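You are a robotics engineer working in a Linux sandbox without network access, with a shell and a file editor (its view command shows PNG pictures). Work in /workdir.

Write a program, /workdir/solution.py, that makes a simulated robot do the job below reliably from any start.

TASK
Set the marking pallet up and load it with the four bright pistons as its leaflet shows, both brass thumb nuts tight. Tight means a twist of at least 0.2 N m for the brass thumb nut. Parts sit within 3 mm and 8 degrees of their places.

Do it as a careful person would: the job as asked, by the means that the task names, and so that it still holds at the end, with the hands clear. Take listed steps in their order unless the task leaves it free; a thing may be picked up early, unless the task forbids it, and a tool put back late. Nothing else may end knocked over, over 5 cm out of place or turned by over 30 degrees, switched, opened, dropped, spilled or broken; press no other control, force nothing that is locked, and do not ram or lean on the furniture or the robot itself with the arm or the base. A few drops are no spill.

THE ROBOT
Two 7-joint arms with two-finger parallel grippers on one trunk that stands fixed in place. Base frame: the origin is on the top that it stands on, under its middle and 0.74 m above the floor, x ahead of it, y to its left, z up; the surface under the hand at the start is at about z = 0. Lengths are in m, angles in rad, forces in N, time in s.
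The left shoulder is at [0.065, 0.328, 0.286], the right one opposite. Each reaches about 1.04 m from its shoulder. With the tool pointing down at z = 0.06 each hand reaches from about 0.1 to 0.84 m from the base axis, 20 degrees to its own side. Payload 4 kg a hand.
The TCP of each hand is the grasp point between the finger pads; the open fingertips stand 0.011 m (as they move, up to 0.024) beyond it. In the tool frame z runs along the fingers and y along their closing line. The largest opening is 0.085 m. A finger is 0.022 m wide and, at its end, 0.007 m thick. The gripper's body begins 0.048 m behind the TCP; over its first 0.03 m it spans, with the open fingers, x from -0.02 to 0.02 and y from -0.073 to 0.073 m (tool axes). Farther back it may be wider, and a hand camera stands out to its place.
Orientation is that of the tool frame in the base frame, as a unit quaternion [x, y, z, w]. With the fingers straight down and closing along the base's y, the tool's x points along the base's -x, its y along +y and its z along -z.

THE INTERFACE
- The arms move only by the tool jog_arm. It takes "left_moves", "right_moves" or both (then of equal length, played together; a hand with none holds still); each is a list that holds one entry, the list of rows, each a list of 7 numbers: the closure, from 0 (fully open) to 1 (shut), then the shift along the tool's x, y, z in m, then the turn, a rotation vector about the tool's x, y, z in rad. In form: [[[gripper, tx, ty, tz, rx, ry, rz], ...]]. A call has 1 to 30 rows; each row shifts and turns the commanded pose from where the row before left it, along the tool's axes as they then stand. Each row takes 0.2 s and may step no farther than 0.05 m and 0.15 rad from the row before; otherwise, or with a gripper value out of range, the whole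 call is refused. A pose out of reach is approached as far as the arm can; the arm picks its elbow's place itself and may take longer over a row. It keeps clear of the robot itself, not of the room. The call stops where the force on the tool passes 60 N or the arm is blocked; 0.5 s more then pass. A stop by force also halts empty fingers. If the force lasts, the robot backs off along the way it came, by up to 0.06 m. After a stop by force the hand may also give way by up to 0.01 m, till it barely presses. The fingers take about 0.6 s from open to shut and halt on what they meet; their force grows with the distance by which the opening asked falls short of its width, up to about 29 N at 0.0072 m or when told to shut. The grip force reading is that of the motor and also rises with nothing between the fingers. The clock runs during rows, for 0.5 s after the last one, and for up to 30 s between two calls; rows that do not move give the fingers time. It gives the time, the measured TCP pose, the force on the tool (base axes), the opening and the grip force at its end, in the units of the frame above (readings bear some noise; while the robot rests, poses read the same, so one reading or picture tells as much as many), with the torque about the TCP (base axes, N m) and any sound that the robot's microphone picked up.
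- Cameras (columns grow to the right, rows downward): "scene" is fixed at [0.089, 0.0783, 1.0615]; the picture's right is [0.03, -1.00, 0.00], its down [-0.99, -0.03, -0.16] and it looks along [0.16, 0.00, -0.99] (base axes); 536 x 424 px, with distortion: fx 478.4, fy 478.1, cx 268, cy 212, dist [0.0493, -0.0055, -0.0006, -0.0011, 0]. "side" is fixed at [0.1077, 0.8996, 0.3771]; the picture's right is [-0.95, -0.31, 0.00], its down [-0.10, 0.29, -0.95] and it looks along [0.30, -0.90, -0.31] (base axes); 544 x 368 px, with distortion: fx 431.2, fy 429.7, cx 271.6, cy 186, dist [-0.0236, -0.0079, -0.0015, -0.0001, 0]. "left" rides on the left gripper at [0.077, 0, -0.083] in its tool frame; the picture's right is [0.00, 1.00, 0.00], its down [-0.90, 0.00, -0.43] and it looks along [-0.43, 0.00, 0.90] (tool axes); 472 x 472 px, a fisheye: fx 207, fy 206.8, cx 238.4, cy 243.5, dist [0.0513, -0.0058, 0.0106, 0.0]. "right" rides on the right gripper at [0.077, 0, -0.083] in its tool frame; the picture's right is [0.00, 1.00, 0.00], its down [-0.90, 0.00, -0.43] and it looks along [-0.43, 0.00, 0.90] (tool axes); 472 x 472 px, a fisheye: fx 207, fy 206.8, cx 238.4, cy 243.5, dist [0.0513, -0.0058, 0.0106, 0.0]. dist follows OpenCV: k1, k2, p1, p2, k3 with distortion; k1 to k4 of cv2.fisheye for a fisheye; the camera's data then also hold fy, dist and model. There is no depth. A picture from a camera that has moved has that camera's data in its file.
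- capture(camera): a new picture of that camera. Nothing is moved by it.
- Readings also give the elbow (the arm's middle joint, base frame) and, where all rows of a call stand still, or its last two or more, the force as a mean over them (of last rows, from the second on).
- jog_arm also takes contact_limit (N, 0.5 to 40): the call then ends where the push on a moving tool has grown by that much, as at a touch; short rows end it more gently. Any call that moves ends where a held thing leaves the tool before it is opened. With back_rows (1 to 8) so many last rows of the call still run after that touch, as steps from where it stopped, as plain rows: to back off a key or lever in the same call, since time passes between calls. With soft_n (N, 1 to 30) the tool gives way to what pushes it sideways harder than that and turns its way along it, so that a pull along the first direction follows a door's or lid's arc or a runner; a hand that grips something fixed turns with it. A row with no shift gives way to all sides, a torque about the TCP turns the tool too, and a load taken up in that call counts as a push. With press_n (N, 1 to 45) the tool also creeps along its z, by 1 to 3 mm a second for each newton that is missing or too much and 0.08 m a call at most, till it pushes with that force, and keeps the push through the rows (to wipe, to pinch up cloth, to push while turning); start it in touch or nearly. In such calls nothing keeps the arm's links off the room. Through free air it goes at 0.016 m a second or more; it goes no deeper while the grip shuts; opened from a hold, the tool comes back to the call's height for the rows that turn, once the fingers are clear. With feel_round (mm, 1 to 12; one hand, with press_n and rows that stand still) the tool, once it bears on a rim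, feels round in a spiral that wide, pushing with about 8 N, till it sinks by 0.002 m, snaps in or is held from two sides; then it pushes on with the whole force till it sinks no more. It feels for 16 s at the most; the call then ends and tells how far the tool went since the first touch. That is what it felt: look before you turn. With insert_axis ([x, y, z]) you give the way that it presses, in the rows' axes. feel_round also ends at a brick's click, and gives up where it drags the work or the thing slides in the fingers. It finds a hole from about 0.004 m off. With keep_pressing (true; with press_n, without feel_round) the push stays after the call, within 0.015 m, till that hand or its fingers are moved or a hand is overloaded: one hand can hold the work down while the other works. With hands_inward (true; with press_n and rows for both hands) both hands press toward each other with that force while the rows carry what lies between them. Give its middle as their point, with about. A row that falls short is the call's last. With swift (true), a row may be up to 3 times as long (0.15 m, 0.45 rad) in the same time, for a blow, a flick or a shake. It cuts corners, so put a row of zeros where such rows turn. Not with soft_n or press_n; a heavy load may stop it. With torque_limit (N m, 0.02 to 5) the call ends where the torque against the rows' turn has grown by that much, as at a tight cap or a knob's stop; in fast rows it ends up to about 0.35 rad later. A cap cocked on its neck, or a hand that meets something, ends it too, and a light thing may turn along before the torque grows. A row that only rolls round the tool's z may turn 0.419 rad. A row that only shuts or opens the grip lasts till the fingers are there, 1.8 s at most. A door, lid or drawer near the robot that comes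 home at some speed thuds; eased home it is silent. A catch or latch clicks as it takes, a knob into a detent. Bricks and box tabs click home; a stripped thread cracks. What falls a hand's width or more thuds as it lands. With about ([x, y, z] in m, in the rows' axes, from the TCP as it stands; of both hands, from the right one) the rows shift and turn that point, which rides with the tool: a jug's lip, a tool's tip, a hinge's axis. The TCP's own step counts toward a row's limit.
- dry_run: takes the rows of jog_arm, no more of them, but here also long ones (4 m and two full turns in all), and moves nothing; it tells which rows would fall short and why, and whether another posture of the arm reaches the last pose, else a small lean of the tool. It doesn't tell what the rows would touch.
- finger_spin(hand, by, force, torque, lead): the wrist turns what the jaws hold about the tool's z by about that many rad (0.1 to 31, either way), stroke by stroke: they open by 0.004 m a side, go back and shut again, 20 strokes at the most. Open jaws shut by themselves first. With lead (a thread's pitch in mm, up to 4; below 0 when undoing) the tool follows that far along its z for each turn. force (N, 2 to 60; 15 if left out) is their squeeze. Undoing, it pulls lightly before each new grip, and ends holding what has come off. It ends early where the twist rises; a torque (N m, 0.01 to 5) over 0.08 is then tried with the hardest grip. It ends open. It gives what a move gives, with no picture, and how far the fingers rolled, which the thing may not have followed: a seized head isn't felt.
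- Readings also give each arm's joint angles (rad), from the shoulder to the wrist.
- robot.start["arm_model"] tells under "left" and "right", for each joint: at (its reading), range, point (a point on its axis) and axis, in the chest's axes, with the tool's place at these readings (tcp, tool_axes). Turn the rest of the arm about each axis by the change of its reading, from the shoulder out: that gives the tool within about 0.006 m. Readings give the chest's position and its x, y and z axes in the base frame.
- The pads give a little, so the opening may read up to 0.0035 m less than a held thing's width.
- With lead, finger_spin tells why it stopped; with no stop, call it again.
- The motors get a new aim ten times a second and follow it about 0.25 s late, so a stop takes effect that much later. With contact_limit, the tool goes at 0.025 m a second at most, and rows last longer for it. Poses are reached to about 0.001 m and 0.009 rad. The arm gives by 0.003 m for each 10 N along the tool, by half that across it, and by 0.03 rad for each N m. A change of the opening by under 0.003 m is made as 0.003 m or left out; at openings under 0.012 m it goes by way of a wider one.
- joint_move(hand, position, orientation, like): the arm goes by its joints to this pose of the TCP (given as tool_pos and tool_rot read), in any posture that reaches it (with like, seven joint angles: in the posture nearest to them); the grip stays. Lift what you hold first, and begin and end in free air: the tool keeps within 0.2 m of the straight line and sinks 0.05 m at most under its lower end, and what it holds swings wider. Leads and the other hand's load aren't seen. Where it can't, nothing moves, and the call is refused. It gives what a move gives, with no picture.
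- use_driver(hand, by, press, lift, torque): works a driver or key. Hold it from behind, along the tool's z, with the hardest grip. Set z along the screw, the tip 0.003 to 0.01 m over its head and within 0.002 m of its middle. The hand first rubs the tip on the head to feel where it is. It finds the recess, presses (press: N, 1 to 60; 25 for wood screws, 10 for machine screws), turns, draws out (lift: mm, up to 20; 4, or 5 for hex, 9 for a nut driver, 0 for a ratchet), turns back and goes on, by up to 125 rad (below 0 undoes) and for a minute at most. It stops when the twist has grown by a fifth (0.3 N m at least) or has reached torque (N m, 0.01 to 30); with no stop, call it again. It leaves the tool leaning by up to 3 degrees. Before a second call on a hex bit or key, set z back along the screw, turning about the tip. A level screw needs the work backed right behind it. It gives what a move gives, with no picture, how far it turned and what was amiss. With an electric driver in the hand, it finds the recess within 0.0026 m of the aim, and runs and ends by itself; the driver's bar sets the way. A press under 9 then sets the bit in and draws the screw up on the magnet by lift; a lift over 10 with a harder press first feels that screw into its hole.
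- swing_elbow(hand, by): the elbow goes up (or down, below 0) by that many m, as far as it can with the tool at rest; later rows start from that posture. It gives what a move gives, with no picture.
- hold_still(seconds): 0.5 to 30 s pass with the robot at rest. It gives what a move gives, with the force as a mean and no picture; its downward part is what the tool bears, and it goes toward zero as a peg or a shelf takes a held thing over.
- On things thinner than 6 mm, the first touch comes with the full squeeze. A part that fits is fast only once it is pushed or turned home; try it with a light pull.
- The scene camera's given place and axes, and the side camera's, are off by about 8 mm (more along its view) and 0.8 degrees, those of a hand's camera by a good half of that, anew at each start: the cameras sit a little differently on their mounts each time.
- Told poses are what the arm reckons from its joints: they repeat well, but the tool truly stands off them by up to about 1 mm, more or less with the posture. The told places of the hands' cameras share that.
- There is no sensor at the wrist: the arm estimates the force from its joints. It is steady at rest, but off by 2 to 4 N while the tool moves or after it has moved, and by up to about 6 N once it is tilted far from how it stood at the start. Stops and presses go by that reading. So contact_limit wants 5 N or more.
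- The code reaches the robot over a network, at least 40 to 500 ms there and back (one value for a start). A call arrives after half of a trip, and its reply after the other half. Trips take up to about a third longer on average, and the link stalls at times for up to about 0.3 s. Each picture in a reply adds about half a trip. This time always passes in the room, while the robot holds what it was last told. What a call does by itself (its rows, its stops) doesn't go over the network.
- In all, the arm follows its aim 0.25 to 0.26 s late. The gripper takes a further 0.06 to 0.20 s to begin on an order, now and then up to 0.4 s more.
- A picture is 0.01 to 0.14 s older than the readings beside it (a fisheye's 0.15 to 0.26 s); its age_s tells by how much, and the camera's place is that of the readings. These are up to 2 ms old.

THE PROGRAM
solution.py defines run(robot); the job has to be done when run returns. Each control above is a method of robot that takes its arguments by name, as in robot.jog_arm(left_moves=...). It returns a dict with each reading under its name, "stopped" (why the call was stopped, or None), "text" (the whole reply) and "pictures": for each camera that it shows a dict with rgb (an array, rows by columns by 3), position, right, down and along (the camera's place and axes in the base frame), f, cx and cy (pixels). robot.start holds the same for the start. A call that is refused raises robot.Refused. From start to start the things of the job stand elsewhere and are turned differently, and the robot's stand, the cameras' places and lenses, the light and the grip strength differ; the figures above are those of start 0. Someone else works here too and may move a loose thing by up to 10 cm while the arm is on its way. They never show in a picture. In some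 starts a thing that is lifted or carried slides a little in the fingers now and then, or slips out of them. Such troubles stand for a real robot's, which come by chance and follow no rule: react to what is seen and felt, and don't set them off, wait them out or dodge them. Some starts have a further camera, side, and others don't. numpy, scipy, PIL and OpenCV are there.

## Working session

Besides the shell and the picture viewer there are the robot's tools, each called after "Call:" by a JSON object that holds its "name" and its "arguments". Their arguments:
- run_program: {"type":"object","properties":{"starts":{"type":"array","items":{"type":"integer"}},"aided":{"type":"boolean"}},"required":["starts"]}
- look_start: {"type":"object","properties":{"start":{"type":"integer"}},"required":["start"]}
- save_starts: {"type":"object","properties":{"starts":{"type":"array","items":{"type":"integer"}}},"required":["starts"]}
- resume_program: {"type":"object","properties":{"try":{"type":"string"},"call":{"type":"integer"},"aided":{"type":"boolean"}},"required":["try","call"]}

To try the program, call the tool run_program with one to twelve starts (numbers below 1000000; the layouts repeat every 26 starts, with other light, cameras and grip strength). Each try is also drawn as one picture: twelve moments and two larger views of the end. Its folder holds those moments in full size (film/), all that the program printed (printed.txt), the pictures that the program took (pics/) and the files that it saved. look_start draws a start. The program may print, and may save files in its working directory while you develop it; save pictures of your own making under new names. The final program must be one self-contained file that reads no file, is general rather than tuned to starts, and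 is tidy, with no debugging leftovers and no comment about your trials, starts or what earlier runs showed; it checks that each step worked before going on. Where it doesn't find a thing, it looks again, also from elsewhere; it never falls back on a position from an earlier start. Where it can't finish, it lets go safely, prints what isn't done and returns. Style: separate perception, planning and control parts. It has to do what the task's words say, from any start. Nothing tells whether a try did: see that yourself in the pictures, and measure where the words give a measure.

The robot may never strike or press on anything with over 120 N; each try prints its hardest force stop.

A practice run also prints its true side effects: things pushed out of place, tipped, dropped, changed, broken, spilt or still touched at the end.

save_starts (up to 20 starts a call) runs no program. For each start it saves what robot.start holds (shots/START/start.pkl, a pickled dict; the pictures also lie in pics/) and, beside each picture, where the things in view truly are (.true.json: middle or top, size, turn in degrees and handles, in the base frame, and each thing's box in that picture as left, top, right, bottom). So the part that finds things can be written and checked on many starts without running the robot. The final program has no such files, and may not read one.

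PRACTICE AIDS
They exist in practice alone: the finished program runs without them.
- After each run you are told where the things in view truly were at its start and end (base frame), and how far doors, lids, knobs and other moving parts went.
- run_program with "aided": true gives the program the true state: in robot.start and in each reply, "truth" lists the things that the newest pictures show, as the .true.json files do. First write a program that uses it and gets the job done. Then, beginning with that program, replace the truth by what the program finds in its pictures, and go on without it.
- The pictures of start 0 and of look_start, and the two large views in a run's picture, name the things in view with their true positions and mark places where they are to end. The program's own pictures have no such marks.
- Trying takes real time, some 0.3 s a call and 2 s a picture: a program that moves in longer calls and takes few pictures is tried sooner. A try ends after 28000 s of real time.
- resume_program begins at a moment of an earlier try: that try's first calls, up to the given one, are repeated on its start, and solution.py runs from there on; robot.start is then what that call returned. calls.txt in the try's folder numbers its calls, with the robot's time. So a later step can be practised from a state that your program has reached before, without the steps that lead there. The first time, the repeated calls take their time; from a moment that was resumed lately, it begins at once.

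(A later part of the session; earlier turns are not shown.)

```bash
cd /workdir && cat src/40_camera* src/45_fit* src/47_cal* src/50_layout*
```

```text
# ======================================================================================
# Perception: cameras and colours
# ======================================================================================


BRIGHT = ("red", "blue", "yellow", "green")
LAYERS = BRIGHT + ("grey", "shade", "slate", "dark", "wood", "paper")
EDGE_NOISE, KEPT = 0.5, 10


def ramp(value, low, high):
    return np.clip((value - low) / (high - low), 0, 1)


@functools.lru_cache(maxsize=None)
def image_circle(shape, centre):
    rows, columns = np.indices(shape)
    return (np.hypot(columns - centre[0], rows - centre[1]) <= min(shape) / 2 + 3).astype(np.float32)


class View:
    """One picture with its camera's place and lens; what is worked out from it is kept only for a while."""

    def __init__(self, picture, blockers):
        self.blockers, self.trust = blockers, 0.2
        self.bytes = np.array(picture["rgb"], np.uint8)
        left, _, right = np.linalg.svd(
            np.array([picture["right"], picture["down"], picture["along"]], float).T)
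        self.told = pose(picture["position"], left @ right)
        self.frame = self.told
        self.focal = np.array([picture["f"], picture.get("fy", picture["f"])], float)
        self.centre = np.array([picture["cx"], picture["cy"]], float)
        self.dist = np.zeros(5)
        self.dist[:len(picture.get("dist", []))] = picture.get("dist", [])
        self.fisheye = picture.get("model") == "fisheye"
        shape = self.bytes.shape[:2]
        self.valid = image_circle(shape, tuple(self.centre)) if self.fisheye else np.ones(shape, np.float32)

    @property
    def eye(self):
        return self.frame[:3, 3]

    def lens(self, local):
        """Pixels of points that are given in the camera's axes."""
        x, y, z = np.moveaxis(local, -1, 0)
        k = self.dist
        if self.fisheye:
            radius = np.hypot(x, y) + 1e-12
            angle = np.arctan2(radius, z)
            t = angle * angle
            scale = angle * (1 + t * (k[0] + t * (k[1] + t * (k[2] + t * k[3])))) / radius
            a, b = x * scale, y * scale
        else:
            z = np.maximum(z, 1e-3)
            x, y = np.clip(x / z, -1.5, 1.5), np.clip(y / z, -1.5, 1.5)
            t = x * x + y * y
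            scale = 1 + t * (k[0] + t * (k[1] + t * k[4]))
            a = x * scale + 2 * k[2] * x * y + k[3] * (t + 2 * x * x)
            b = y * scale + k[2] * (t + 2 * y * y) + 2 * k[3] * x * y
        return np.stack([a, b], axis=-1) * self.focal + self.centre

    def project(self, points):
        return self.lens((np.asarray(points, float) - self.eye) @ self.frame[:3, :3])

    def rays(self, pixels):
        seen = (np.asarray(pixels, float) - self.centre) / self.focal
        guess = seen.copy()
        for _ in range(12):
            if self.fisheye:
                angle = norm(guess)[..., None]
                local = np.concatenate([unit(guess) * np.sin(angle), np.cos(angle)], axis=-1)
            else:
                local = unit(np.concatenate([guess, np.ones_like(guess[..., :1])], axis=-1))
            guess = guess + 0.7 * (seen - (self.lens(local) - self.centre) / self.focal)
        return local @ self.frame[:3, :3].T

    def on_level(self, pixels, height):
        """Where the rays of these pixels meet a level plane."""
        rays = self.rays(pixels)
        return self.eye + rays * ((height - self.eye[2]) / np.minimum(rays[..., 2:], -1e-3))

    def pixel_size(self, point):
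        return norm(np.asarray(point) - self.eye) / self.focal[0]

    @staticmethod
    def sample(image, pixels, method=cv2.INTER_LINEAR):
        pixels = np.asarray(pixels, np.float32)
        flat = pixels.reshape(-1, 2)
        width = min(len(flat), 4096)
        if not width:
            return np.zeros(pixels.shape[:-1] + image.shape[2:], image.dtype)
        padded = np.resize(flat, (-(-len(flat) // width), width, 2))
        values = cv2.remap(image, padded, None, method, borderMode=cv2.BORDER_CONSTANT)
        values = values.reshape((-1,) + image.shape[2:])[:len(flat)]
        return values.reshape(pixels.shape[:-1] + image.shape[2:])

    def sees(self, points):
        return self.sample(self.valid, self.project(points)) > 0.99

    def covered_by(self, solid):
        """Which pixels show a solid, with a small rim."""
        rows, columns = np.mgrid[1.5:self.valid.shape[0]:4, 1.5:self.valid.shape[1]:4]
        hit = solid.entry(self.eye, self.eye + self.rays(np.stack([columns, rows], axis=-1))) < 2
        hit = cv2.resize(hit.astype(np.float32), self.valid.shape[::-1])
        return (cv2.dilate(hit, np.ones((5, 5))) > 0.1).astype(np.float32)

    @functools.lru_cache(maxsize=KEPT)
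    def unblocked(self):
        """Which pixels show the room and not the robot."""
        return self.valid * (1 - self.covered_by(self.blockers.grown(3 * MM)))

    def layer(self, name):
        return self.layers()[name]

    @functools.lru_cache(maxsize=KEPT)
    def layers(self):
        """How much each pixel looks like each colour; shade and slate only count as differences."""
        rgb = self.bytes.astype(np.float32)
        red, green, blue = np.moveaxis(np.log(cv2.GaussianBlur(rgb, (0, 0), 0.6) + 4), -1, 0)
        warm, gold, light = red - green, green - blue, np.maximum(np.maximum(red, green), blue)
        grey = ramp(np.abs(warm + gold), 0.34, 0.16) * ramp(np.abs(warm), 0.22, 0.1)
        wood = ramp(warm, 0.06, 0.11) * ramp(warm, 0.4, 0.3) * ramp(gold, 0.08, 0.14) * ramp(gold, 0.5, 0.4)
        lit = (wood > 0.9) & (self.valid > 0)
        light -= np.percentile(light[lit], 75) if lit.any() else light.mean()
        return {
            "rgb": rgb,
            "red": ramp(warm, 0.35, 0.75) * ramp(gold - warm, 0.1, -0.1),
            "blue": ramp(-warm - gold, 0.3, 0.7) * ramp(gold, -0.05, -0.2),
            "yellow": ramp(gold, 0.45, 0.85) * ramp(gold - warm, 0.1, 0.3) * ramp(warm, -0.2, -0.05),
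            "green": ramp(np.minimum(-warm, gold), 0.12, 0.32),
            "grey": grey * ramp(light, -0.75, -0.45),
            "shade": -1.2 * light,
            "slate": 0.6 * grey - light,
            "dark": grey * ramp(light, -0.2, -0.5),
            "wood": wood * ramp(light, -0.75, -0.5),
            "paper": ramp(warm, 0.13, 0.08) * ramp(np.abs(gold), 0.3, 0.22) * ramp(light, -0.1, 0.15),
        }
CREASE, ANY_EDGE = -2, -1


@dataclass
class Edges:
    """Edges of a model as found in one picture."""

    points: np.ndarray
    slopes: np.ndarray
    offsets: np.ndarray
    found: np.ndarray
    weights: np.ndarray

    def jacobian(self, anchor):
        """Pixels that each edge moves per shift along and turn about the anchor's axes."""
        lever = np.cross(self.points - anchor[:3, 3], self.slopes)
        return np.hstack([self.slopes @ anchor[:3, :3], lever @ anchor[:3, :3]])

    def hits(self):
        return self.found * np.exp(-0.5 * (self.offsets / 0.9) ** 2)

    def support(self):
        return np.sum(self.hits() * self.weights) / (self.weights.sum() + 1)


def visible_edges(view, model, frame, blockers):
    """The model's edge points in sight, their normals, and which colour layer falls across each."""
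    eye = apply(inverse(frame), view.eye)
    points, tangents = (np.concatenate(p) for p in zip(model.creases, model.solid.flanks(eye, model.spacing)))
    normals = unit(np.cross(tangents, points - eye))
    probe = 1.5 * normals * (norm(points - eye) / view.focal[0])[:, None]
    layers = np.full(len(points), CREASE)
    for colour, solid in model.paints[::-1]:
        if colour:
            on_it = np.abs(solid.distance(points)) < 0.05 * MM
            behind, ahead = (np.isfinite(solid.entry(eye, points + s * probe)) for s in (-1, 1))
            outline = on_it & (behind != ahead)
            normals[outline & ahead] *= -1
            layers[outline] = LAYERS.index(colour)
    for mark in model.marks:
        facing = unit(eye - mark.points) @ mark.normal > 0.3
        outward = np.cross(mark.tangents, mark.normal)[facing] * mark.sign
        across = unit(np.cross(mark.tangents, mark.points - eye))[facing]
        across *= np.sign(np.sum(across * outward, axis=1))[:, None]
        points, normals = np.vstack([points, mark.points[facing]]), np.vstack([normals, across])
        layers = np.append(layers, np.full(len(across), LAYERS.index(mark.layer) if mark.layer else ANY_EDGE))
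    free = model.solid.grown(-0.02 * MM).entry(eye, points) > 1
    points, normals, layers = apply(frame, points[free]), normals[free] @ frame[:3, :3].T, layers[free]
    size = view.pixel_size(points)[:, None]
    free = view.sees(points)
    for side in (-1.5, 1.5):
        free &= blockers.entry(view.eye, points + side * size * normals) > 1
    return points[free], normals[free], layers[free]


def find_edges(view, model, frame, blockers, reach):
    """Searches across each of the model's edges, as far as reach pixels, for the real one.

    An edge with the wrong colour behind it counts less but still counts, for gloss and shade hide colours.
    """
    points, normals, layers = visible_edges(view, model, frame, blockers)
    if not len(points):
        return Edges(points, normals, *np.zeros((3, 0)))
    pixels = view.project(points)
    along = unit(view.project(points + 1e-5 * np.cross(normals, unit(points - view.eye))) - pixels)
    across = along[:, ::-1] * [1, -1]
    scale = np.sum((view.project(points + 1e-5 * normals) - pixels) * across, axis=1) / 1e-5
    across *= np.sign(scale)[:, None]
    steps = np.arange(-math.ceil(reach * 3) - 4, math.ceil(reach * 3) + 5) / 3
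    track = pixels[:, None] + steps[:, None] * across[:, None]
    colour = sum(view.sample(view.layer("rgb"), track + s * along[:, None], cv2.INTER_CUBIC) for s in (-0.7, 0.7))
    contrast = norm(colour[:, 5:-1] - colour[:, 1:-5]) / 2
    gate = np.full(contrast.shape, 1.0)
    for index in set(layers[layers >= 0]):
        level = view.sample(view.layer(LAYERS[index]), track[layers == index])
        gate[layers == index] = np.clip((level[:, :-6] - level[:, 6:]) / 0.25, 0.3, 1)
    steps = steps[3:-3]
    left, peak, right = contrast[:, :-2], contrast[:, 1:-1], contrast[:, 2:]
    strength = np.where((peak >= left) & (peak > right), peak * gate[:, 1:-1], 0)
    best = np.argmax(np.sqrt(strength) * np.exp(-0.5 * (steps[1:-1] / reach) ** 2), axis=1)
    left, peak, right, strength, gate = (v[np.arange(len(best)), best]
                                         for v in (left, peak, right, strength, gate[:, 1:-1]))
    offsets = steps[best + 1] + np.clip((left - right) / (left - 2 * peak + right - 1e-6), -1, 1) / 6
    found = ramp(strength, 5, 17) * (0.65 + 0.35 * gate)
    return Edges(points, normals * np.abs(scale)[:, None], offsets, found, np.where(layers == CREASE, 0.35, 1))


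def robust_step(jacobian, offsets, weights, spread, pull, scale):
    """The step that best explains the offsets, against a prior that pulls it back to -pull."""
    step = np.zeros(len(spread))
    for width in (2 * scale, scale, scale, scale):
        share = weights / (1 + ((offsets - jacobian @ step) / width) ** 2) ** 2 / EDGE_NOISE ** 2
        information = (jacobian.T * share) @ jacobian + np.diag(spread ** -2.0)
        step = np.linalg.solve(information, jacobian.T @ (share * offsets) - pull / spread ** 2)
    return step


def twist(step):
    return pose(step[:3], rotation(step[3:]))


@dataclass
class Fit:
    """A pose found from edges; for each picture, the share that agree and how many were in sight."""

    frame: np.ndarray
    supports: list
    counts: list

    @property
    def support(self):
        return np.dot(self.supports, self.counts) / (sum(self.counts) + 1e-9)


def fit_edges(model, frame, sights, spread, reaches=(3, 2, 1.5, 1.5), axes=None):
    """Moves a model till its edges lie on those of some pictures, given with what blocks them.

    spread is the prior's standard deviation (mm and degrees) along and about the given axes; each
    round searches as many pixels as its reach, and with no round the pose is only judged.
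    """
    spread = np.concatenate([np.array(spread[:3]) * MM, np.radians(spread[3:])]) + 1e-7
    anchor = pose(apply(frame, model.middle), np.eye(3) if axes is None else axes)
    total = np.zeros(6)
    edges = [] if reaches else [find_edges(view, model, frame, blockers, 1.5) for view, blockers in sights]
    for reach in reaches:
        edges = [find_edges(view, model, frame, blockers, reach) for view, blockers in sights]
        weights = np.concatenate([e.found * e.weights for e in edges])
        step = robust_step(np.vstack([e.jacobian(anchor) for e in edges]),
                           np.concatenate([e.offsets for e in edges]), weights, spread, total, reach / 2)
        frame = anchor @ twist(step) @ inverse(anchor) @ frame
        for e in edges:
            e.offsets -= e.jacobian(anchor) @ step
        anchor[:3, 3] = apply(frame, model.middle)
        total += step
    return Fit(frame, [e.support() for e in edges], [e.weights.sum() for e in edges])
def calibrate(sights, pallet):
    """Finds how a hand's camera truly sits on its mount, and the pallet's pose with it."""
    spread = np.array([0.03, 0.03, 0.02 * MM, 0.001, 0.001, 0.1] + [0.005] * 3 + [0.015] * 3)
    mount, total = np.eye(4), np.zeros(12)
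    for reach in (14, 10, 7, 4, 3, 2, 1.5, 1.5):
        edges = [find_edges(view, PALLET, pallet, blockers, reach) for view, blockers in sights]
        rows = [np.hstack([e.jacobian(pallet), -e.jacobian(view.frame)])
                for e, (view, _) in zip(edges, sights)]
        step = robust_step(np.vstack(rows), np.concatenate([e.offsets for e in edges]),
                           np.concatenate([e.found * e.weights for e in edges]), spread, total, reach / 2)
        pallet, mount, total = pallet @ twist(step[:6]), mount @ twist(step[6:]), total + step
        for view, _ in sights:
            view.frame = view.told @ mount
    return mount, Fit(pallet, [e.support() for e in edges], [e.weights.sum() for e in edges])
# ======================================================================================
# Perception: the bench, the pallet, the kit board and the leaflets
# ======================================================================================

CELL = 0.005
GRID_X, GRID_Y = np.arange(-0.25, 0.95, CELL), np.arange(-0.9, 1.3, CELL)


def plan_of(views, layer, height):
    """A colour layer as seen from above at one height, and how well each cell was seen."""
    cells = np.stack(np.broadcast_arrays(GRID_X[:, None], GRID_Y, height), axis=-1)
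    total, weight = np.zeros((2,) + cells.shape[:2], np.float32)
    for view in views:
        pixels = view.project(cells)
        drop = unit(view.eye - cells)[..., 2]
        share = view.sample(view.unblocked(), pixels) * ramp(drop, 0.1, 0.6) * view.trust
        share *= (2 * MM / np.maximum(view.pixel_size(cells), MM)) ** 2
        total += share * view.sample(view.layer(layer), pixels)
        weight += share
    return total / (weight + 1e-6), weight > 0.03


def stamp(probes, yaws):
    """How well a pattern of (plan, points, weight) probes matches at each cell, and at which yaw."""
    best = np.full((len(GRID_X), len(GRID_Y)), -np.inf, np.float32)
    best_yaw, rim = np.zeros_like(best), 64
    padded = [np.pad(plan * np.float32(weight / len(points)), rim) for plan, points, weight in probes]
    for yaw in yaws:
        score = np.zeros_like(best)
        for plan, (_, points, _) in zip(padded, probes):
            for i, j in np.round(points @ turn(Z, yaw)[:2, :2].T / CELL).astype(int) + rim:
                score += plan[i:i + score.shape[0], j:j + score.shape[1]]
        best_yaw[score > best] = yaw
        best = np.maximum(best, score)
    return best, best_yaw


def peak_of(score, yaws, height):
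    i, j = np.unravel_index(np.argmax(score), score.shape)
    return score[i, j], flat_pose(GRID_X[i], GRID_Y[j], height, float(yaws[i, j]))


def signed_plan(views, layer, height):
    """1 where the colour is, -1 where it is not, and 0 where nothing was seen."""
    plan, seen = plan_of(views, layer, height)
    return (2 * plan - 1) * seen


def rectangle(half_x, half_y, spacing):
    corners = np.array([(half_x, half_y), (-half_x, half_y), (-half_x, -half_y), (half_x, -half_y)])
    return np.vstack([line(a, b, spacing)[0] for a, b in zip(corners, np.roll(corners, 1, axis=0))])


def levelled(frame):
    """A pose of the pallet, laid flat on the bench."""
    return flat_pose(*frame[:2, 3], PALLET_TOP, yaw_of(frame))


def find_pallet(view):
    """Looks for the pallet's coloured rings and its outline in one picture."""
    probes = [(signed_plan([view], "grey", PALLET_TOP), rectangle(0.095, 0.09, 0.06), 0.25),
              (signed_plan([view], "grey", PALLET_TOP), rectangle(0.118, 0.112, 0.06), -0.15)]
    for colour, seats in SEATS.items():
        rings = [circle(0.0155, np.array([x, y, 0]) * MM, Z, 1)[0][::2, :2] for x, y in seats]
        probes.append((plan_of([view], colour, PALLET_TOP)[0], np.vstack(rings), 0.5))
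    _, frame = peak_of(*stamp(probes, np.radians(np.arange(0, 180, 4))), PALLET_TOP)
    return fit_board(PALLET, frame, [(view, view.blockers)], (10, 10, 8, 1, 1, 5))


def fit_board(model, frame, sights, spread):
    """Fits the pallet or the kit board both ways round; only the key's socket tells them apart."""
    twins = [frame, frame @ flat_pose(0, 0, 0, np.pi)]
    fits = [fit_edges(model, twin, sights, spread, (6, 4, 3, 2, 1.5)) for twin in twins]
    return max(fits, key=lambda fit: fit.support + 0.3 * fit_edges(
        Model(model.paints[1:2]), fit.frame, sights, (1, 1, 0, 0, 0, 0), (2,)).support)


def find_kit(views, pallet):
    plan = signed_plan(views, "paper", KIT_TOP)
    cells = np.stack(np.broadcast_arrays(GRID_X[:, None], GRID_Y, 0.01), axis=-1)
    plan[PALLET.solid[:1].moved(pallet).distance(cells) < 0.005] = -1
    probes = [(plan, rectangle(0.088, 0.135, 0.04), 0.4), (plan, rectangle(0.04, 0.08, 0.06), 0.2),
              (plan, rectangle(0.108, 0.155, 0.04), -0.4)]
    score, frame = peak_of(*stamp(probes, np.radians(np.arange(0, 180, 3))), KIT_TOP)
    sights = [(view, view.blockers) for view in views if view.trust == 1]
    if score < 0.45:
        return None
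    return fit_board(KIT, frame, sights, (8, 8, 0, 0, 0, 3)).frame if sights else frame


def find_leaflets(views):
    """The leaflets stand at the bench's far side, leaning back, and face the robot."""
    probes = []
    for up in (0.012, 0.08, 0.15, 0.22, 0.29):
        x, _, z = apply(LEAFLET_SLOPE, up * Z)
        plan = signed_plan(views, "paper", z)
        probes += [(plan, np.array([(x, -0.2), (x, 0.2)]), 0.05), (plan, np.array([(x, -0.222), (x, 0.222)]), -0.05)]
    across = np.linspace(-0.2, 0.2, 9)
    for up, weight in ((0.008, 0.2), (-0.012, -0.2), (0.304, 0.05), (0.325, -0.05)):
        x, _, z = apply(LEAFLET_SLOPE, up * Z)
        probes.append((signed_plan(views, "paper", z), np.stack(np.broadcast_arrays(x, across), -1), weight))
    score, yaws = stamp(probes, np.radians(np.arange(-24, 25, 2)))
    score[GRID_X < 0.35] = 0
    sights, leaflets = [(view, view.blockers) for view in views if view.trust == 1], []
    while len(leaflets) < 2:
        match, frame = peak_of(score, yaws, 0.0)
        if match < 0.42:
            break
        if sights:
            frame = fit_edges(LEAFLET, frame, sights, (8, 8, 0, 0, 0, 2), (5, 3, 2)).frame
        leaflets.append(frame)
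        score[:, np.abs(GRID_Y - frame[1, 3]) < 0.42] = 0
    return leaflets


def find_bench_end(views, beyond):
    """The y of the bench's left end: the longest line past a given y where the wood gives out."""
    wood, seen = plan_of(views, "wood", 0.0)
    step = (wood[:, :-4] - wood[:, 4:]) * (seen[:, :-4] & seen[:, 4:])
    score = ndimage.uniform_filter1d(step.sum(axis=0), 3) * (GRID_Y[2:-2] > beyond)
    return GRID_Y[2:-2][np.argmax(score)] if score.max() * CELL > 0.1 else None
```

```bash
cd /workdir && cat src/55_detect* src/56_ground*
```

```text
# ======================================================================================
# Perception: the loose parts
# ======================================================================================

STEADY, LEANING = (6, 6, 0.6, 0.7, 0.7, 10), (6, 6, 6, 9, 9, 9)
DOUBTFUL, LIKELY, FAIR, SURE, CERTAIN = 0.35, 0.5, 0.56, 0.65, 0.8
STAMP, SLACK, FALLEN = 30, 7, 0.7


@dataclass(eq=False)
class Part:
    """A part as last seen.

    since is the first picture that can show it lying like this, grain the size of a pixel on it,
    edges how many of them were in sight, and bore how plainly a piston's pin bore was seen.
    """

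    kind: Kind
    frame: np.ndarray
    spread: tuple
    score: float = 0.0
    since: int = 0
    grain: float = 1.0
    goal: np.ndarray = None
    edges: float = 0.0
    bore: float = 0.0

    @property
    def middle(self):
        return apply(self.frame, self.kind.model.middle)

    @property
    def fallen(self):
        return tilt_of(self.frame) > FALLEN

    @property
    def trusted(self):
        """A fallen part has so many ways to match that it counts only when seen from near."""
        return (self.goal is not None or self.score > SURE and self.grain < 1.2 * MM
                or self.score > CERTAIN and not self.fallen)

    @property
    def solid(self):
        return self.kind.model.solid.moved(self.frame)


def resting_turns(kind, tilts):
    """The ways in which a kind can lie at the given tilts, as far as its outline tells them apart."""
    yaws = np.radians(np.arange(0, 360, 15))
    rolls = [0.0] if kind.is_round else np.radians(np.arange(0, 360 / kind.symmetry, 45))
    turns = []
    for tilt in tilts:
        if tilt % 180:
            turns += [turn(Z, yaws) @ turn(X, math.radians(tilt)) @ turn(Z, roll) for roll in rolls]
        else:
            own = yaws[:1] if kind.is_round else yaws[:len(yaws) // kind.symmetry]
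            turns.append(turn(Z, own) @ turn(X, math.radians(tilt)))
    return np.concatenate(turns)


def resting_poses(kind, tilts, view, ray, level):
    """Poses in which a kind rests on the given level with its coloured middle on a ray."""
    turns = resting_turns(kind, tilts)
    heights = level - (turns[:, 2] @ kind.model.hull.T).min(axis=1)
    in_hole = (turns[:, 2, 2] > 0.999) & (heights > level + MM) & (level > 0)
    turns = np.concatenate([turns, turns[in_hole]])
    heights = np.concatenate([heights, np.full(in_hole.sum(), level)])
    middles = turns @ kind.model.middle
    points = view.eye + ray * ((heights + middles[:, 2] - view.eye[2]) / ray[2])[:, None]
    return pose(points - middles, turns)


def match_outlines(view, model, frames, blockers, lookalikes):
    """Slides the outline of each pose over the model's colour; gives scores and shifted poses."""
    middles = apply(frames, [model.middle])[:, 0]
    along, reach = unit(middles[0] - view.eye), np.median(norm(middles - view.eye))
    across = swing(-Z, along)[:, :2].T
    cell = model.blob_radius / (STAMP / 2 - 3.5)
    steps = (np.arange(STAMP + 2 * SLACK) - (STAMP - 1) / 2 - SLACK) * cell
    cells = view.eye + reach * along + steps[:, None, None] * across[1] + steps[:, None] * across[0]
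    known = view.sees(cells) & (blockers.entry(view.eye, cells) > 1)
    known &= np.isinf(lookalikes.entry(view.eye, cells))
    member = view.sample(view.layer(model.colour), view.project(cells)) * known
    rays = apply(frames, model.blob.hull().reshape(-1, 3)) - view.eye
    corners = (rays @ across.T) * (reach / cell / (rays @ along))[..., None] + (STAMP - 1) / 2
    stamps = np.zeros((len(frames), 2, STAMP, STAMP), np.uint8)
    for (inside, band), pieces in zip(stamps, np.round(corners * 16).astype(np.int32).reshape(len(frames), -1, 32, 2)):
        for points in pieces:
            middle = points.mean(axis=0)
            points = points - 7 * unit(points - middle)
            cv2.fillConvexPoly(inside, cv2.convexHull(points.astype(np.int32)), 1, cv2.LINE_8, 4)
        band[:] = cv2.dilate(inside, np.ones((5, 5), np.uint8)) - inside
    stamps = stamps.reshape(-1, STAMP * STAMP).astype(np.float32)
    windows = np.lib.stride_tricks.sliding_window_view(np.float32([member, known]), (STAMP, STAMP), (1, 2))
    coloured, seen = np.moveaxis((stamps @ windows.reshape(-1, STAMP * STAMP).T).reshape(len(stamps), 2, -1), 1, 0)
    share = coloured / np.maximum(seen, 0.75 * stamps.sum(axis=1)[:, None] + 1)
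    scores = share[0::2] - share[1::2]
    rows, columns = np.divmod(scores.argmax(axis=1), 2 * SLACK + 1)
    rays = along * reach + cell * np.stack([columns - SLACK, rows - SLACK], axis=-1) @ across
    found = view.eye + rays * ((middles[:, 2] - view.eye[2]) / rays[:, 2])[:, None]
    return scores.max(axis=1), shifted(frames, found - middles)


def best_outlines(kind, scores, frames, count):
    """The best matching poses that differ from each other."""
    chosen = []
    for i in np.argsort(-scores)[:60]:
        if len(chosen) == count or scores[i] < max(0.35, scores.max() - 0.2):
            break
        turns = [kind.mismatch(frames[i], other, kind.is_round)[1] for _, other in chosen]
        heights = [abs(frames[i, 2, 3] - other[2, 3]) for _, other in chosen]
        if all(angle > 0.35 or height > 8 * MM for angle, height in zip(turns, heights)):
            chosen.append((scores[i], frames[i]))
    return chosen


def crown_share(kind, frame, view, blockers):
    """How much of a piston's crown, round its bowl, is evenly light."""
    points = apply(frame, circle(0.38 * kind.width, kind.model.middle, Z, 4 * MM)[0])
    clear = view.sees(points) & (blockers.entry(view.eye, points) > 1)
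    return (view.sample(view.layer("grey"), view.project(points[clear])).sum() + 1) / (clear.sum() + 1)


def bore_angle(kind, frame, sights):
    """The turn about a piston's axis that lays its pin bore on the darkest spot of its side."""
    mark = kind.model.marks[-1]
    centre = mark.points.mean(axis=0)
    rim = (mark.points - centre)[np.abs(mark.points - centre)[:, 2] < 4 * MM]
    inside, beside = centre + np.vstack([0.6 * rim, 0.25 * rim]), centre + rim * [1.45, 1, 1]
    angles = np.radians(np.arange(0, 360, 2.0))
    turned_frames = frame @ pose(matrix=turn(Z, angles))
    evidence = np.zeros(len(angles))
    for view, blockers in sights:
        points = [apply(turned_frames, p) for p in (inside, beside)]
        dark, light = (view.sample(view.layer("shade"), view.project(p)).mean(axis=1) for p in points)
        middles = points[0].mean(axis=1)
        facing = np.sum(unit(view.eye - middles) * turned_frames[:, :3, 1], axis=1)
        clear = (view.sees(points[1]) & (blockers.entry(view.eye, points[1]) > 1)).all(axis=1)
        size = np.clip(facing * 5 * MM / view.pixel_size(middles) - 0.5, 0, 3)
        evidence += clear * size * (np.minimum(dark - light, 1.2) - 0.25)
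    evidence = ndimage.gaussian_filter1d(evidence.reshape(2, -1).sum(axis=0), 1.5, mode="wrap")
    return wrap(angles[np.argmax(evidence)], np.pi), evidence.max()


def label_contrast(frame, view):
    """How much lighter the key's visible face is at its top, where the lettering is, than at its foot."""
    side = math.copysign(3, (view.eye - frame[:3, 3]) @ frame[:3, 1])
    halves = [np.stack(np.meshgrid(np.arange(-8, 9), side, np.arange(low, low + 13)), axis=-1) for low in (4, 23)]
    foot, top = (view.sample(view.layer("shade"), view.project(apply(frame, h * MM))).mean() for h in halves)
    return foot - top
class Ground:
    """Where the bench has been seen bare, and where something unknown stands on it."""

    PITCH, LEVELS = 0.01, np.array([0.004, 0.025, 0.05, 0.08])

    def __init__(self):
        x, y = np.arange(-0.04, 0.75, self.PITCH), np.arange(-0.6, 1.15, self.PITCH)
        self.cells = np.stack(np.meshgrid(x, y, self.LEVELS, indexing="ij"), axis=-1)
        self.spots = self.cells[:, :, 0] * [1, 1, 0]
        self.bare = np.zeros(self.cells.shape[:3], bool)
        self.filled = np.zeros(self.cells.shape[:3], int)
        self.searched = np.zeros(self.cells.shape[:2], bool)

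    def note(self, view, known):
        """Wood frees all that lies before it; anything else that isn't known may fill it."""
        explained = view.covered_by(known.grown(4 * MM))
        wood = cv2.blur(view.layer("wood"), (3, 3))
        pixels = view.project(self.cells)
        usable = (view.sample(view.unblocked(), pixels) > 0.99) & (view.pixel_size(self.cells) < 2.6 * MM)
        usable &= unit(view.eye - self.cells)[..., 2] > 0.35
        self.bare |= usable & (view.sample(wood, pixels) > 0.5)
        self.filled += usable & (view.sample(np.maximum(wood, explained), pixels) < 0.2)
        inner = cv2.erode(view.unblocked(), np.ones((41, 41)), borderValue=0)
        near = usable[..., 1] & (view.pixel_size(self.spots) < 1.9 * MM) & (view.sample(inner, pixels[..., 1, :]) > 0.99)
        near[near] = known.entry(view.eye, self.cells[..., 1, :][near]) > 0.9
        self.searched |= near

    def clutter(self, bench_end, known):
        """Upright blocks round the things that were seen but are none of the known ones."""
        solid = (self.filled > 0) & ~self.bare
        foot = solid[..., 0] & (self.spots[..., 1] < bench_end - 0.03) & (self.spots[..., 0] > 0.02)
        foot[foot] = known.distance(self.cells[..., 0, :][foot]) > 0.02
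        foot = ndimage.binary_opening(foot, np.ones((2, 2)))
        heights = np.append(0, self.LEVELS + 0.02)[np.cumprod(solid, axis=-1).sum(axis=-1)] * foot
        blocks = []
        for i, j in np.unique(np.argwhere(foot) // 4, axis=0) * 4:
            tile = np.s_[i:i + 4, j:j + 4]
            points = self.spots[tile][foot[tile]]
            low, high = points.min(axis=0) - self.PITCH / 2, points.max(axis=0) + self.PITCH / 2
            high[2] = np.percentile(heights[tile][foot[tile]], 75)
            blocks.append(piece((low + high) / 2, (high - low) / 2))
        return joined(blocks)

    def bare_spots(self):
        return self.spots[ndimage.binary_erosion(self.bare[..., 0], iterations=3)]

    def next_search(self, wanted, near):
        """The middle of the best patch that is wanted and not yet searched; it then counts as searched."""
        unseen = ndimage.gaussian_filter((wanted & ~self.searched).astype(float), 0.06 / self.PITCH)
        if unseen.max() < 0.05:
            return None
        worth = unseen * np.exp(-norm(self.spots - near) / 0.15) * (unseen >= 0.05)
        spot = self.spots[np.unravel_index(np.argmax(worth), worth.shape)]
        self.searched |= norm(self.spots - spot) < 0.08
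        return spot
```

```bash
cd /workdir && cat src/58_scene*
```

```text
class Scene:
    """What is known of the bench, kept up to date from the hands' pictures."""

    def __init__(self):
        self.views, self.parts, self.leaflets = [], [], []
        self.pallet = self.kit = self.bench_end = self.changed = None
        self.clutter, self.ground = Solid(), Ground()
        self.leads, self.upset, self.epoch = [], {PIN}, 0

    def read_layout(self, views):
        """Finds the things that stay where they are; what a picture doesn't show is kept."""
        if self.pallet is None:
            fits = [find_pallet(view) for view in views]
            fit = max(fits, key=lambda f: f.support * min(1, f.counts[0] / 400))
            if fit.support < 0.6 or fit.counts[0] < 300:
                return
            self.pallet = levelled(fit.frame)
        kit = find_kit(views, self.pallet)
        self.kit = self.kit if kit is None else kit
        self.leaflets = find_leaflets(views) or self.leaflets
        beyond = (self.pallet if self.kit is None else self.kit)[1, 3] + 0.08
        self.bench_end = find_bench_end(views, beyond) or self.bench_end or beyond

    def middle(self):
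        """The middle of the work place."""
        return np.mean([frame[:3, 3] for _, frame in self.boards()], axis=0)

    def expect_change(self, point, kind):
        """Notes that things near a point may no longer lie as they were seen, and that a kind may have fallen."""
        self.changed, self.epoch, self.leads = np.array(point) * [1, 1, 0], len(self.views), []
        self.upset.add(kind)

    def boards(self):
        return [(model, frame) for model, frame in ((PALLET, self.pallet), (KIT, self.kit)) if frame is not None]

    def furniture(self):
        things = self.boards() + [(LEAFLET, frame) for frame in self.leaflets]
        return joined(model.solid.moved(frame) for model, frame in things)

    def room(self):
        """The bench top, the wall behind the leaflets, and the space past the bench's end behind the arm."""
        wall = min([frame[0, 3] for frame in self.leaflets], default=0.55) / MM + 190
        return (block((-1500, 1500), (-2000, 2000), (-200, 0)) + block((wall, 1500), (-2000, 2000), (0, 2000))
                + block((-900, 50), (self.bench_end / MM, 2000), (0, 2000)) + self.stands())

    def stands(self):
        return joined(LEAFLET_STAND.moved(frame) for frame in self.leaflets)

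    def obstacles(self, but=None):
        return self.room() + self.furniture() + self.clutter + self.solids(but)

    def solids(self, but=None):
        return joined(part.solid for part in self.parts if part is not but)

    def sight(self, view, but=None):
        """A picture with all that may hide something in it."""
        return view, view.blockers + self.furniture().grown(-0.7 * MM) + self.solids(but).grown(-0.3 * MM)

    def level_under(self, view, ray):
        """The height of the board or bench top on which a thing along this ray would stand."""
        levels = [0.0]
        for model, frame in self.boards():
            point = view.eye + ray * (frame[2, 3] + 0.02 - view.eye[2]) / ray[2]
            edge = np.min(model.blob.half[0, :2] - np.abs(apply(inverse(frame), point)[:2]))
            levels = [frame[2, 3]] + levels * int(edge < 0.03) if edge > -0.015 else levels
        return levels

    def loose(self, kind):
        return [part for part in self.parts if part.kind is kind and part.goal is None]

    def missing(self, kind):
        return sum(part.kind is kind and part.trusted for part in self.parts) < len(kind.goals)

    def hints(self, kinds, near):
        """Points worth a close look for some kinds, the best first, each with the doubtful part there, if any."""
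        colours = {kind.model.colour for kind in kinds}
        hints = [(part.score, part.kind.model.colour, part.middle, part)
                 for part in self.parts if part.kind in kinds and not part.trusted]
        hints += [(LIKELY, colour, point, None) for colour, point in self.leads if colour in colours]
        hints = [(score - 0.3 * norm(point - near), *rest, point, part) for score, *rest, point, part in hints]
        return [(point, part) for worth, colour, point, part in sorted(hints, key=lambda hint: -hint[0])
                if worth > LIKELY or colour in BRIGHT]

    def open_goals(self, kind):
        return [goal for goal in kind.goals if all(part.goal is not goal for part in self.parts)]

    def next_kind(self):
        """The kind of the leaflet's first step that is still to do."""
        return next((kind for kind in STEPS if self.open_goals(kind)), None)

    def claim_goal(self, part, least=LIKELY):
        """Counts a part as seated if it is seen in one of its open places; a pin has to pass through a tab too."""
        for goal in self.open_goals(part.kind):
            distance, angle = part.kind.mismatch(part.frame, self.pallet @ goal)
            if (part.score > least and distance < 0.0025 and angle < 0.12
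                    and (part.kind is not PIN or norm(self.tab_offset(goal)) < 0.005)):
                part.goal = goal

    def notice_seated(self, part):
        """Counts a part that turns up in its place as seated; a nut counts only once it is felt to be tight."""
        if part.kind is not NUT:
            self.claim_goal(part)

    def stud_under(self, part):
        """The place of the stud on which a nut sits that is still to be tightened, if it does."""
        for goal in self.open_goals(NUT) if part.kind is NUT and not part.fallen else ():
            offset = (part.frame - self.pallet @ goal)[:3, 3]
            if norm(offset[:2]) < 0.008 and offset[2] > -0.004:
                return goal
        return None

    def strays(self):
        """Loose parts that lie on the pallet."""
        plate = PALLET.solid[:1].moved(self.pallet)
        return [part for part in self.parts if part.goal is None and part.score > LIKELY
                and plate.distance(part.middle * [1, 1, 0] + 0.01 * Z) < 0.002]

    def witnesses(self, part, view):
        """The sharpest earlier pictures that show a place from other sides than this one does."""
        point, chosen = part.middle, [view]
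        earlier = [v for v in self.views[part.since:] if v is not view and v.pixel_size(point) < 2.2 * MM]
        for other in sorted(earlier[-40:], key=lambda v: v.pixel_size(point)):
            if (all(unit(point - other.eye) @ unit(point - v.eye) < 0.97 for v in chosen)
                    and other.sees(point) and other.blockers.entry(other.eye, point) > 1):
                chosen.append(other)
        return chosen[1:3]

    def refine(self, part, view, known=None, reaches=(4, 3, 2, 1.5)):
        """A part fitted to a picture, and to earlier ones as far as they agree."""
        kind, model = part.kind, part.kind.model
        sights = [self.sight(v, known) for v in [view] + self.witnesses(part, view)]
        frame = part.frame
        fit = fit_edges(model, frame, sights[:1], part.spread, reaches)
        if fit.supports[0] > 0.35 and len(sights) > 1:
            joint = fit_edges(model, fit.frame if part.spread is STEADY else frame, sights, part.spread, reaches)
            if joint.supports[0] > fit.supports[0] - 0.08:
                fit = joint
        if part.spread is STEADY:
            middle = apply(fit.frame, model.middle)
            fit.frame = turned(fit.frame, swing(fit.frame[:3, :3] @ frame[2, :3], Z), middle)
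            fit.frame[2, 3] = frame[2, 3]
        elif fit.supports[0] > 0.35:
            fit = self.rested(model, fit, sights[:len(fit.supports)])
        agreeing = sum(max(0, support - 0.4) for support in fit.supports[1:])
        score = fit.supports[0] + 0.15 * agreeing + 0.03 * (part.spread is STEADY)
        if kind in PISTONS:
            score *= ramp(crown_share(kind, fit.frame, *sights[0]), 0.55, 0.9)
        if tilt_of(fit.frame) > FALLEN:
            score -= 0.2 * ramp(abs(self.clearance(model, fit.frame, known)), 0.003, 0.01)
        return Part(kind, fit.frame, part.spread, score, part.since, view.pixel_size(part.middle), None, fit.counts[0])

    def orient(self, part, view, known=None):
        """Settles what a part's outline leaves open: where a piston's bore points, which end of the key is its top."""
        model, point = part.kind.model, part.middle
        if part.kind is KEY and part.fallen and label_contrast(part.frame, view) < 0:
            part.frame = turned(part.frame, turn(part.frame[:3, 1], np.pi), point)
        if part.kind in PISTONS:
            views = [v for v in self.views[part.since:] if v.sees(point) and v.blockers.entry(v.eye, point) > 1]
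            views.sort(key=lambda v: -norm(np.cross(unit(v.eye - point), part.frame[:3, 2])) / v.pixel_size(point))
            sights = [self.sight(v, known) for v in views[:8]]
            sights = [s for s in sights if fit_edges(model, part.frame, [s], STEADY, ()).support > 0.4]
            angle, part.bore = bore_angle(part.kind, part.frame, sights)
            part.frame = part.frame @ flat_pose(0, 0, 0, angle * (part.bore > 0))

    def clearance(self, model, frame, known):
        """How far a thing in this pose would float over all that could bear it, or else sink into it."""
        seated = joined(part.solid for part in self.parts if part.goal is not None and part is not known)
        return (self.room() + self.furniture() + seated).distance(apply(frame, model.hull)).min()

    def rested(self, model, fit, sights):
        """A fit slid along the line of sight till it touches what lies under it, if the pictures agree."""
        view = sights[0][0]
        ray = unit(apply(fit.frame, model.middle) - view.eye)
        lowest = apply(fit.frame, model.hull)[:, 2].min()
        drop = min((level - lowest for level in self.level_under(view, ray)), key=abs)
        again = fit_edges(model, shifted(fit.frame, ray * drop / ray[2]), sights, (3, 3, 0.2, 1.5, 1.5, 5), (2, 1.5))
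        return again if again.support > fit.support - 0.04 else fit

    def seats_near(self, kind, view, ray):
        """The open places of a kind that lie along a ray."""
        frames = [self.pallet @ goal for goal in self.open_goals(kind)]
        return [frame for frame in frames
                if norm(np.cross(apply(frame, kind.model.middle) - view.eye, ray)) < kind.model.blob_radius]

    def guesses(self, kind, fallen, view, ray, known):
        """Poses of a kind, fallen or more or less upright, whose outlines match what is seen along a ray."""
        tilts, (_, blockers) = kind.falls if fallen else (0,) + kind.leans, self.sight(view, known)
        if not tilts:
            return []
        frames = np.concatenate([resting_poses(kind, tilts, view, ray, level) for level in self.level_under(view, ray)])
        matches = match_outlines(view, kind.model, frames, blockers, self.lookalikes(kind.model.colour, known))
        seats = self.seats_near(kind, view, ray) if kind is self.next_kind() and not fallen else []
        return best_outlines(kind, *matches, 10 if fallen else 4) + [(SURE, frame) for frame in seats]

    def identify(self, view, ray, colour, known=None, tracked=None):
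        """The part of this colour that best explains what is seen along a ray, if any does.

        Of two poses that fit alike, the one that accounts for more edges is the better. A kind that
        nothing has upset is taken to be fallen only if it fits much better so.
        """
        kinds = [kind for kind in STEPS if kind.model.colour == colour and self.open_goals(kind)]
        found, since = [tracked] * bool(tracked), known.since if known else self.epoch
        for fallen, kind in itertools.product((False, True), kinds):
            if fallen and kind not in self.upset and any(part.score > CERTAIN for part in found):
                continue
            for i, (outline, frame) in enumerate(self.guesses(kind, fallen, view, ray, known)):
                rests = np.abs(frame[2, :3]).max() > 0.999 or kind.is_round
                for spread in [STEADY] * int(rests) + [LEANING] * int(not rests or fallen and i < 2):
                    part = self.refine(Part(kind, frame, spread, since=since), view, known)
                    part.score = 0.75 * part.score + 0.25 * outline - fallen * (0.03 if kind in self.upset else 0.1)
                    found.append(part)
        found = [part for part in found if part.score > LIKELY]
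        return max(found, default=None, key=lambda part: part.score * (
            1 + part.edges / max(other.edges for other in found if other.kind is part.kind)))

    def lookalikes(self, colour, but=None):
        """Known things that show the same colour."""
        solid = joined(part.solid for part in self.parts if part is not but and part.kind.model.colour == colour)
        if colour in SEATS:
            solid += joined(rod(41, (0, 1), x, y) for x, y in SEATS[colour]).moved(self.pallet)
        return solid

    def unexplained(self, view, colour):
        """Rays through the middles of the patches of a colour that nothing known accounts for."""
        mask = (view.layer(colour) * view.unblocked() > 0.5).astype(np.uint8)
        rays = view.rays(np.stack([columns, rows], axis=-1))
        spots = view.eye + rays * (-view.eye[2] / np.minimum(rays[:, 2:], -0.3))
        keep = (rays[:, 2] < -0.3) & (spots[:, 1] < self.bench_end + 0.06) & (np.abs(spots[:, 0] - 0.3) < 0.5)
        hiding = self.lookalikes(colour) + self.stands()
        hiding += self.furniture() if colour == "grey" else Solid()
        if colour == "dark":
            hiding += joined(solid.moved(frame) for model, frame in self.boards() for _, solid in model.paints[1:])
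        keep[keep] = np.isinf(hiding.grown(2 * MM).entry(view.eye, spots[keep]))
        mask[rows[~keep], columns[~keep]] = 0
        _, _, stats, centres = cv2.connectedComponentsWithStats(mask)
        radii = [kind.model.blob_radius for kind in STEPS if kind.model.colour == colour]
        found = []
        for area, ray in zip(stats[1:, cv2.CC_STAT_AREA], view.rays(centres[1:])):
            grain = view.pixel_size(view.eye + ray * (0.02 - view.eye[2]) / ray[2])
            if grain < 2.4 * MM and 0.4 * min(radii) < grain * math.sqrt(area) < 2.6 * max(radii):
                found.append(ray)
        return found

    def in_sight(self, view, part):
        _, blockers = self.sight(view, part)
        points = apply(part.frame, part.kind.model.blob.grown(-MM).hull().reshape(-1, 3))
        points = points[points[:, 2] >= np.median(points[:, 2]) - MM]
        clear = view.sample(view.unblocked(), view.project(points)) > 0.99
        return np.mean(clear & (blockers.entry(view.eye, points) > 1)) > 0.75

    def update(self, view, focus=None, enough=np.inf):
        """Checks the loose parts in a new picture and looks for missing ones.

        The part in focus is identified afresh, unless it fits well enough where it was.
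        """
        self.views.append(view)
        for part in [p for p in self.parts if p.goal is None]:
            if part is focus:
                self.recheck(part, view, enough, False)
            elif view.pixel_size(part.middle) < max(MM, 0.8 * part.grain) and self.in_sight(view, part):
                self.recheck(part, view, CERTAIN if part.spread is STEADY else np.inf, part.score > SURE)
        self.find_missing(view)
        fixed = self.furniture() + self.stands()
        self.ground.note(view, fixed + joined(part.solid for part in self.parts if part.trusted))
        self.clutter = self.ground.clutter(self.bench_end, fixed + self.solids())

    def find_missing(self, view):
        """Adds the missing parts that a picture shows; a bright patch that matches none is kept as a lead."""
        self.leads = [(colour, point) for colour, point in self.leads if self.solids().distance(point) > 0.015]
        for colour in dict.fromkeys(kind.model.colour for kind in STEPS if self.missing(kind)):
            for ray in self.unexplained(view, colour):
                part = self.identify(view, ray, colour)
                if part and (self.solids() + self.stands()).distance(part.middle) > 2 * MM:
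                    self.orient(part, view)
                    self.parts.append(part)
                    self.notice_seated(part)
                elif not part and colour in BRIGHT:
                    self.leads.append((colour, view.eye + ray * (0.02 - view.eye[2]) / ray[2]))
        self.parts = [part for part in self.parts if part.trusted or self.missing(part.kind)]

    def recheck(self, part, view, enough, spared):
        """Fits a part anew; one that isn't confirmed is forgotten, or only doubted if it is to be spared."""
        seen = self.refine(part, view, part)
        if seen.score < enough:
            seen = self.identify(view, unit(part.middle - view.eye), part.kind.model.colour, part, seen) or seen
        if seen.score > LIKELY:
            self.orient(seen, view, part)
            vars(part).update(vars(seen))
            self.notice_seated(part)
        elif spared:
            part.score = SURE
        else:
            self.parts.remove(part)

    def check_seated(self, views):
        """Forgets the seated parts that these pictures should show and don't."""
        for part in [p for p in self.parts if p.goal is not None]:
            supports = [self.find_seated(view, part.kind, part.frame, part).score
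                        for view in views if self.in_sight(view, part)]
            if max(supports, default=1.0) < DOUBTFUL:
                self.parts.remove(part)

    def fit_loaded_pallet(self, view, frame, reaches):
        seated = joined(part.solid for part in self.parts if part.goal is not None)
        loose = joined(part.solid for part in self.parts if part.goal is None)
        blockers = view.blockers + (loose + seated.moved(frame @ inverse(self.pallet))).grown(0.5 * MM)
        return fit_edges(PALLET, frame, [(view, blockers)], (4, 4, 0.4, 0.1, 0.1, 2), reaches)

    def follow_pallet(self, view):
        """Fits the pallet in a new picture, and tells whether it was found.

        Small differences are mostly the arm's own errors and count only in part.
        """
        fit = self.fit_loaded_pallet(view, self.pallet, (3, 2, 1.5, 1.5))
        if fit.counts[0] < 60:
            return True
        if fit.support < SURE:
            anew = levelled(find_pallet(view).frame)
            anew = anew @ flat_pose(0, 0, 0, np.pi * (anew[:, 0] @ self.pallet[:, 0] < 0))
            fits = [self.fit_loaded_pallet(view, frame, (6, 4, 3, 2, 1.5)) for frame in (self.pallet, anew)]
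            fit = max([fit] + [f for f in fits if f.counts[0] > 60], key=lambda f: f.support)
        if fit.support < SURE:
            return False
        distance, _ = gap(fit.frame, self.pallet)
        moved = distance > MM and fit.support > max(0.75, self.fit_loaded_pallet(view, self.pallet, ()).support + 0.15)
        self.set_pallet(between(self.pallet, fit.frame, 1.0 if moved else 0.4 * min(1, MM / distance)))
        return True

    def set_pallet(self, frame):
        frame = levelled(frame)
        for part in self.parts:
            if part.goal is not None:
                part.frame = frame @ inverse(self.pallet) @ part.frame
        self.pallet = frame

    @staticmethod
    def find_held(view, kind, tool, hold):
        """Where a held part sits in the tool's axes; it may have slid down or swung between the pads."""
        sights, fits = [(view, view.blockers)], []
        pivot = apply(hold, np.mean(kind.face[1:]) * MM * Z)
        axes, lean = swing(tool[:3, 2], -Z) @ tool[:3, :3], np.pi - tilt_of(tool)
        for swung in (0, -7, 7, -16, 16, -28, 28):
            guess = tool @ turned(hold, turn(Y, math.radians(swung)), pivot)
            spread = (0.35 + lean, 0.5, 1.5, 0.3, 3 if swung else 0.7, 1.5)
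            for slid in (0, 3, 6, 10):
                fit = fit_edges(kind.model, shifted(guess, -slid * MM * Z), sights, spread, (4, 3, 2, 1.5), axes)
                if not fits or fit.support > 0.7 or not swung and fit.support > FAIR:
                    fits.append((fit.support - 0.05 * bool(slid) - 0.08 * bool(swung), fit))
            best = max(fits, key=lambda option: option[0])[1]
            if best.support > (CERTAIN if swung else LIKELY):
                break
        return Fit(inverse(tool) @ best.frame, best.supports, best.counts)

    def find_seated(self, view, kind, frame, known=None):
        """A part at the pose in which it was put down; a piston hardly stands out against the pallet."""
        fit = fit_edges(kind.model, frame, [self.sight(view, known)], (0.6, 0.6, 0.4, 0.3, 0.3, 3), (3, 2, 1.5))
        score, spread = fit.support + 0.12 * (kind in PISTONS), STEADY if tilt_of(frame) < 0.1 else LEANING
        return Part(kind, fit.frame, spread, score, len(self.views), view.pixel_size(frame[:3, 3]))

    def spigot_at(self, goal):
        """The seated spigot whose tab belongs over one of the pins' places."""
        spigots = [part for part in self.parts if part.kind in SPIGOTS and part.goal is not None]
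        return next((part for part in spigots if norm((part.goal - goal)[:2, 3]) < 0.05), None)

    def tab_offset(self, goal):
        """How far the hole in a spigot's tab is from the pallet's hole under a pin's place."""
        spigot = self.spigot_at(goal)
        if spigot is None:
            return np.ones(3)
        return (apply(spigot.frame, np.array(TAB_HOLE) * MM) - apply(self.pallet, goal[:3, 3])) * [1, 1, 0]

    def follow_tab(self, view, goal):
        """Fits the turn of the spigot at a pin's place, which is free till it is pinned."""
        part = self.spigot_at(goal)
        seat, sights = self.pallet @ part.goal, [self.sight(view, part)]
        guesses = [part.kind.twin(seat, part.frame, True), *(seat @ pose(matrix=turn(Z, np.radians(range(-35, 36, 7)))))]
        fits = [fit_edges(part.kind.model, guess, sights, (0.3, 0.3, 0.2, 0.1, 0.1, 4), (4, 3, 2, 1.5))
                for guess in guesses]
        best = max(fits, key=lambda fit: fit.support + 0.04 * (fit is fits[0]))
        if best.support > LIKELY:
            part.frame = best.frame
```

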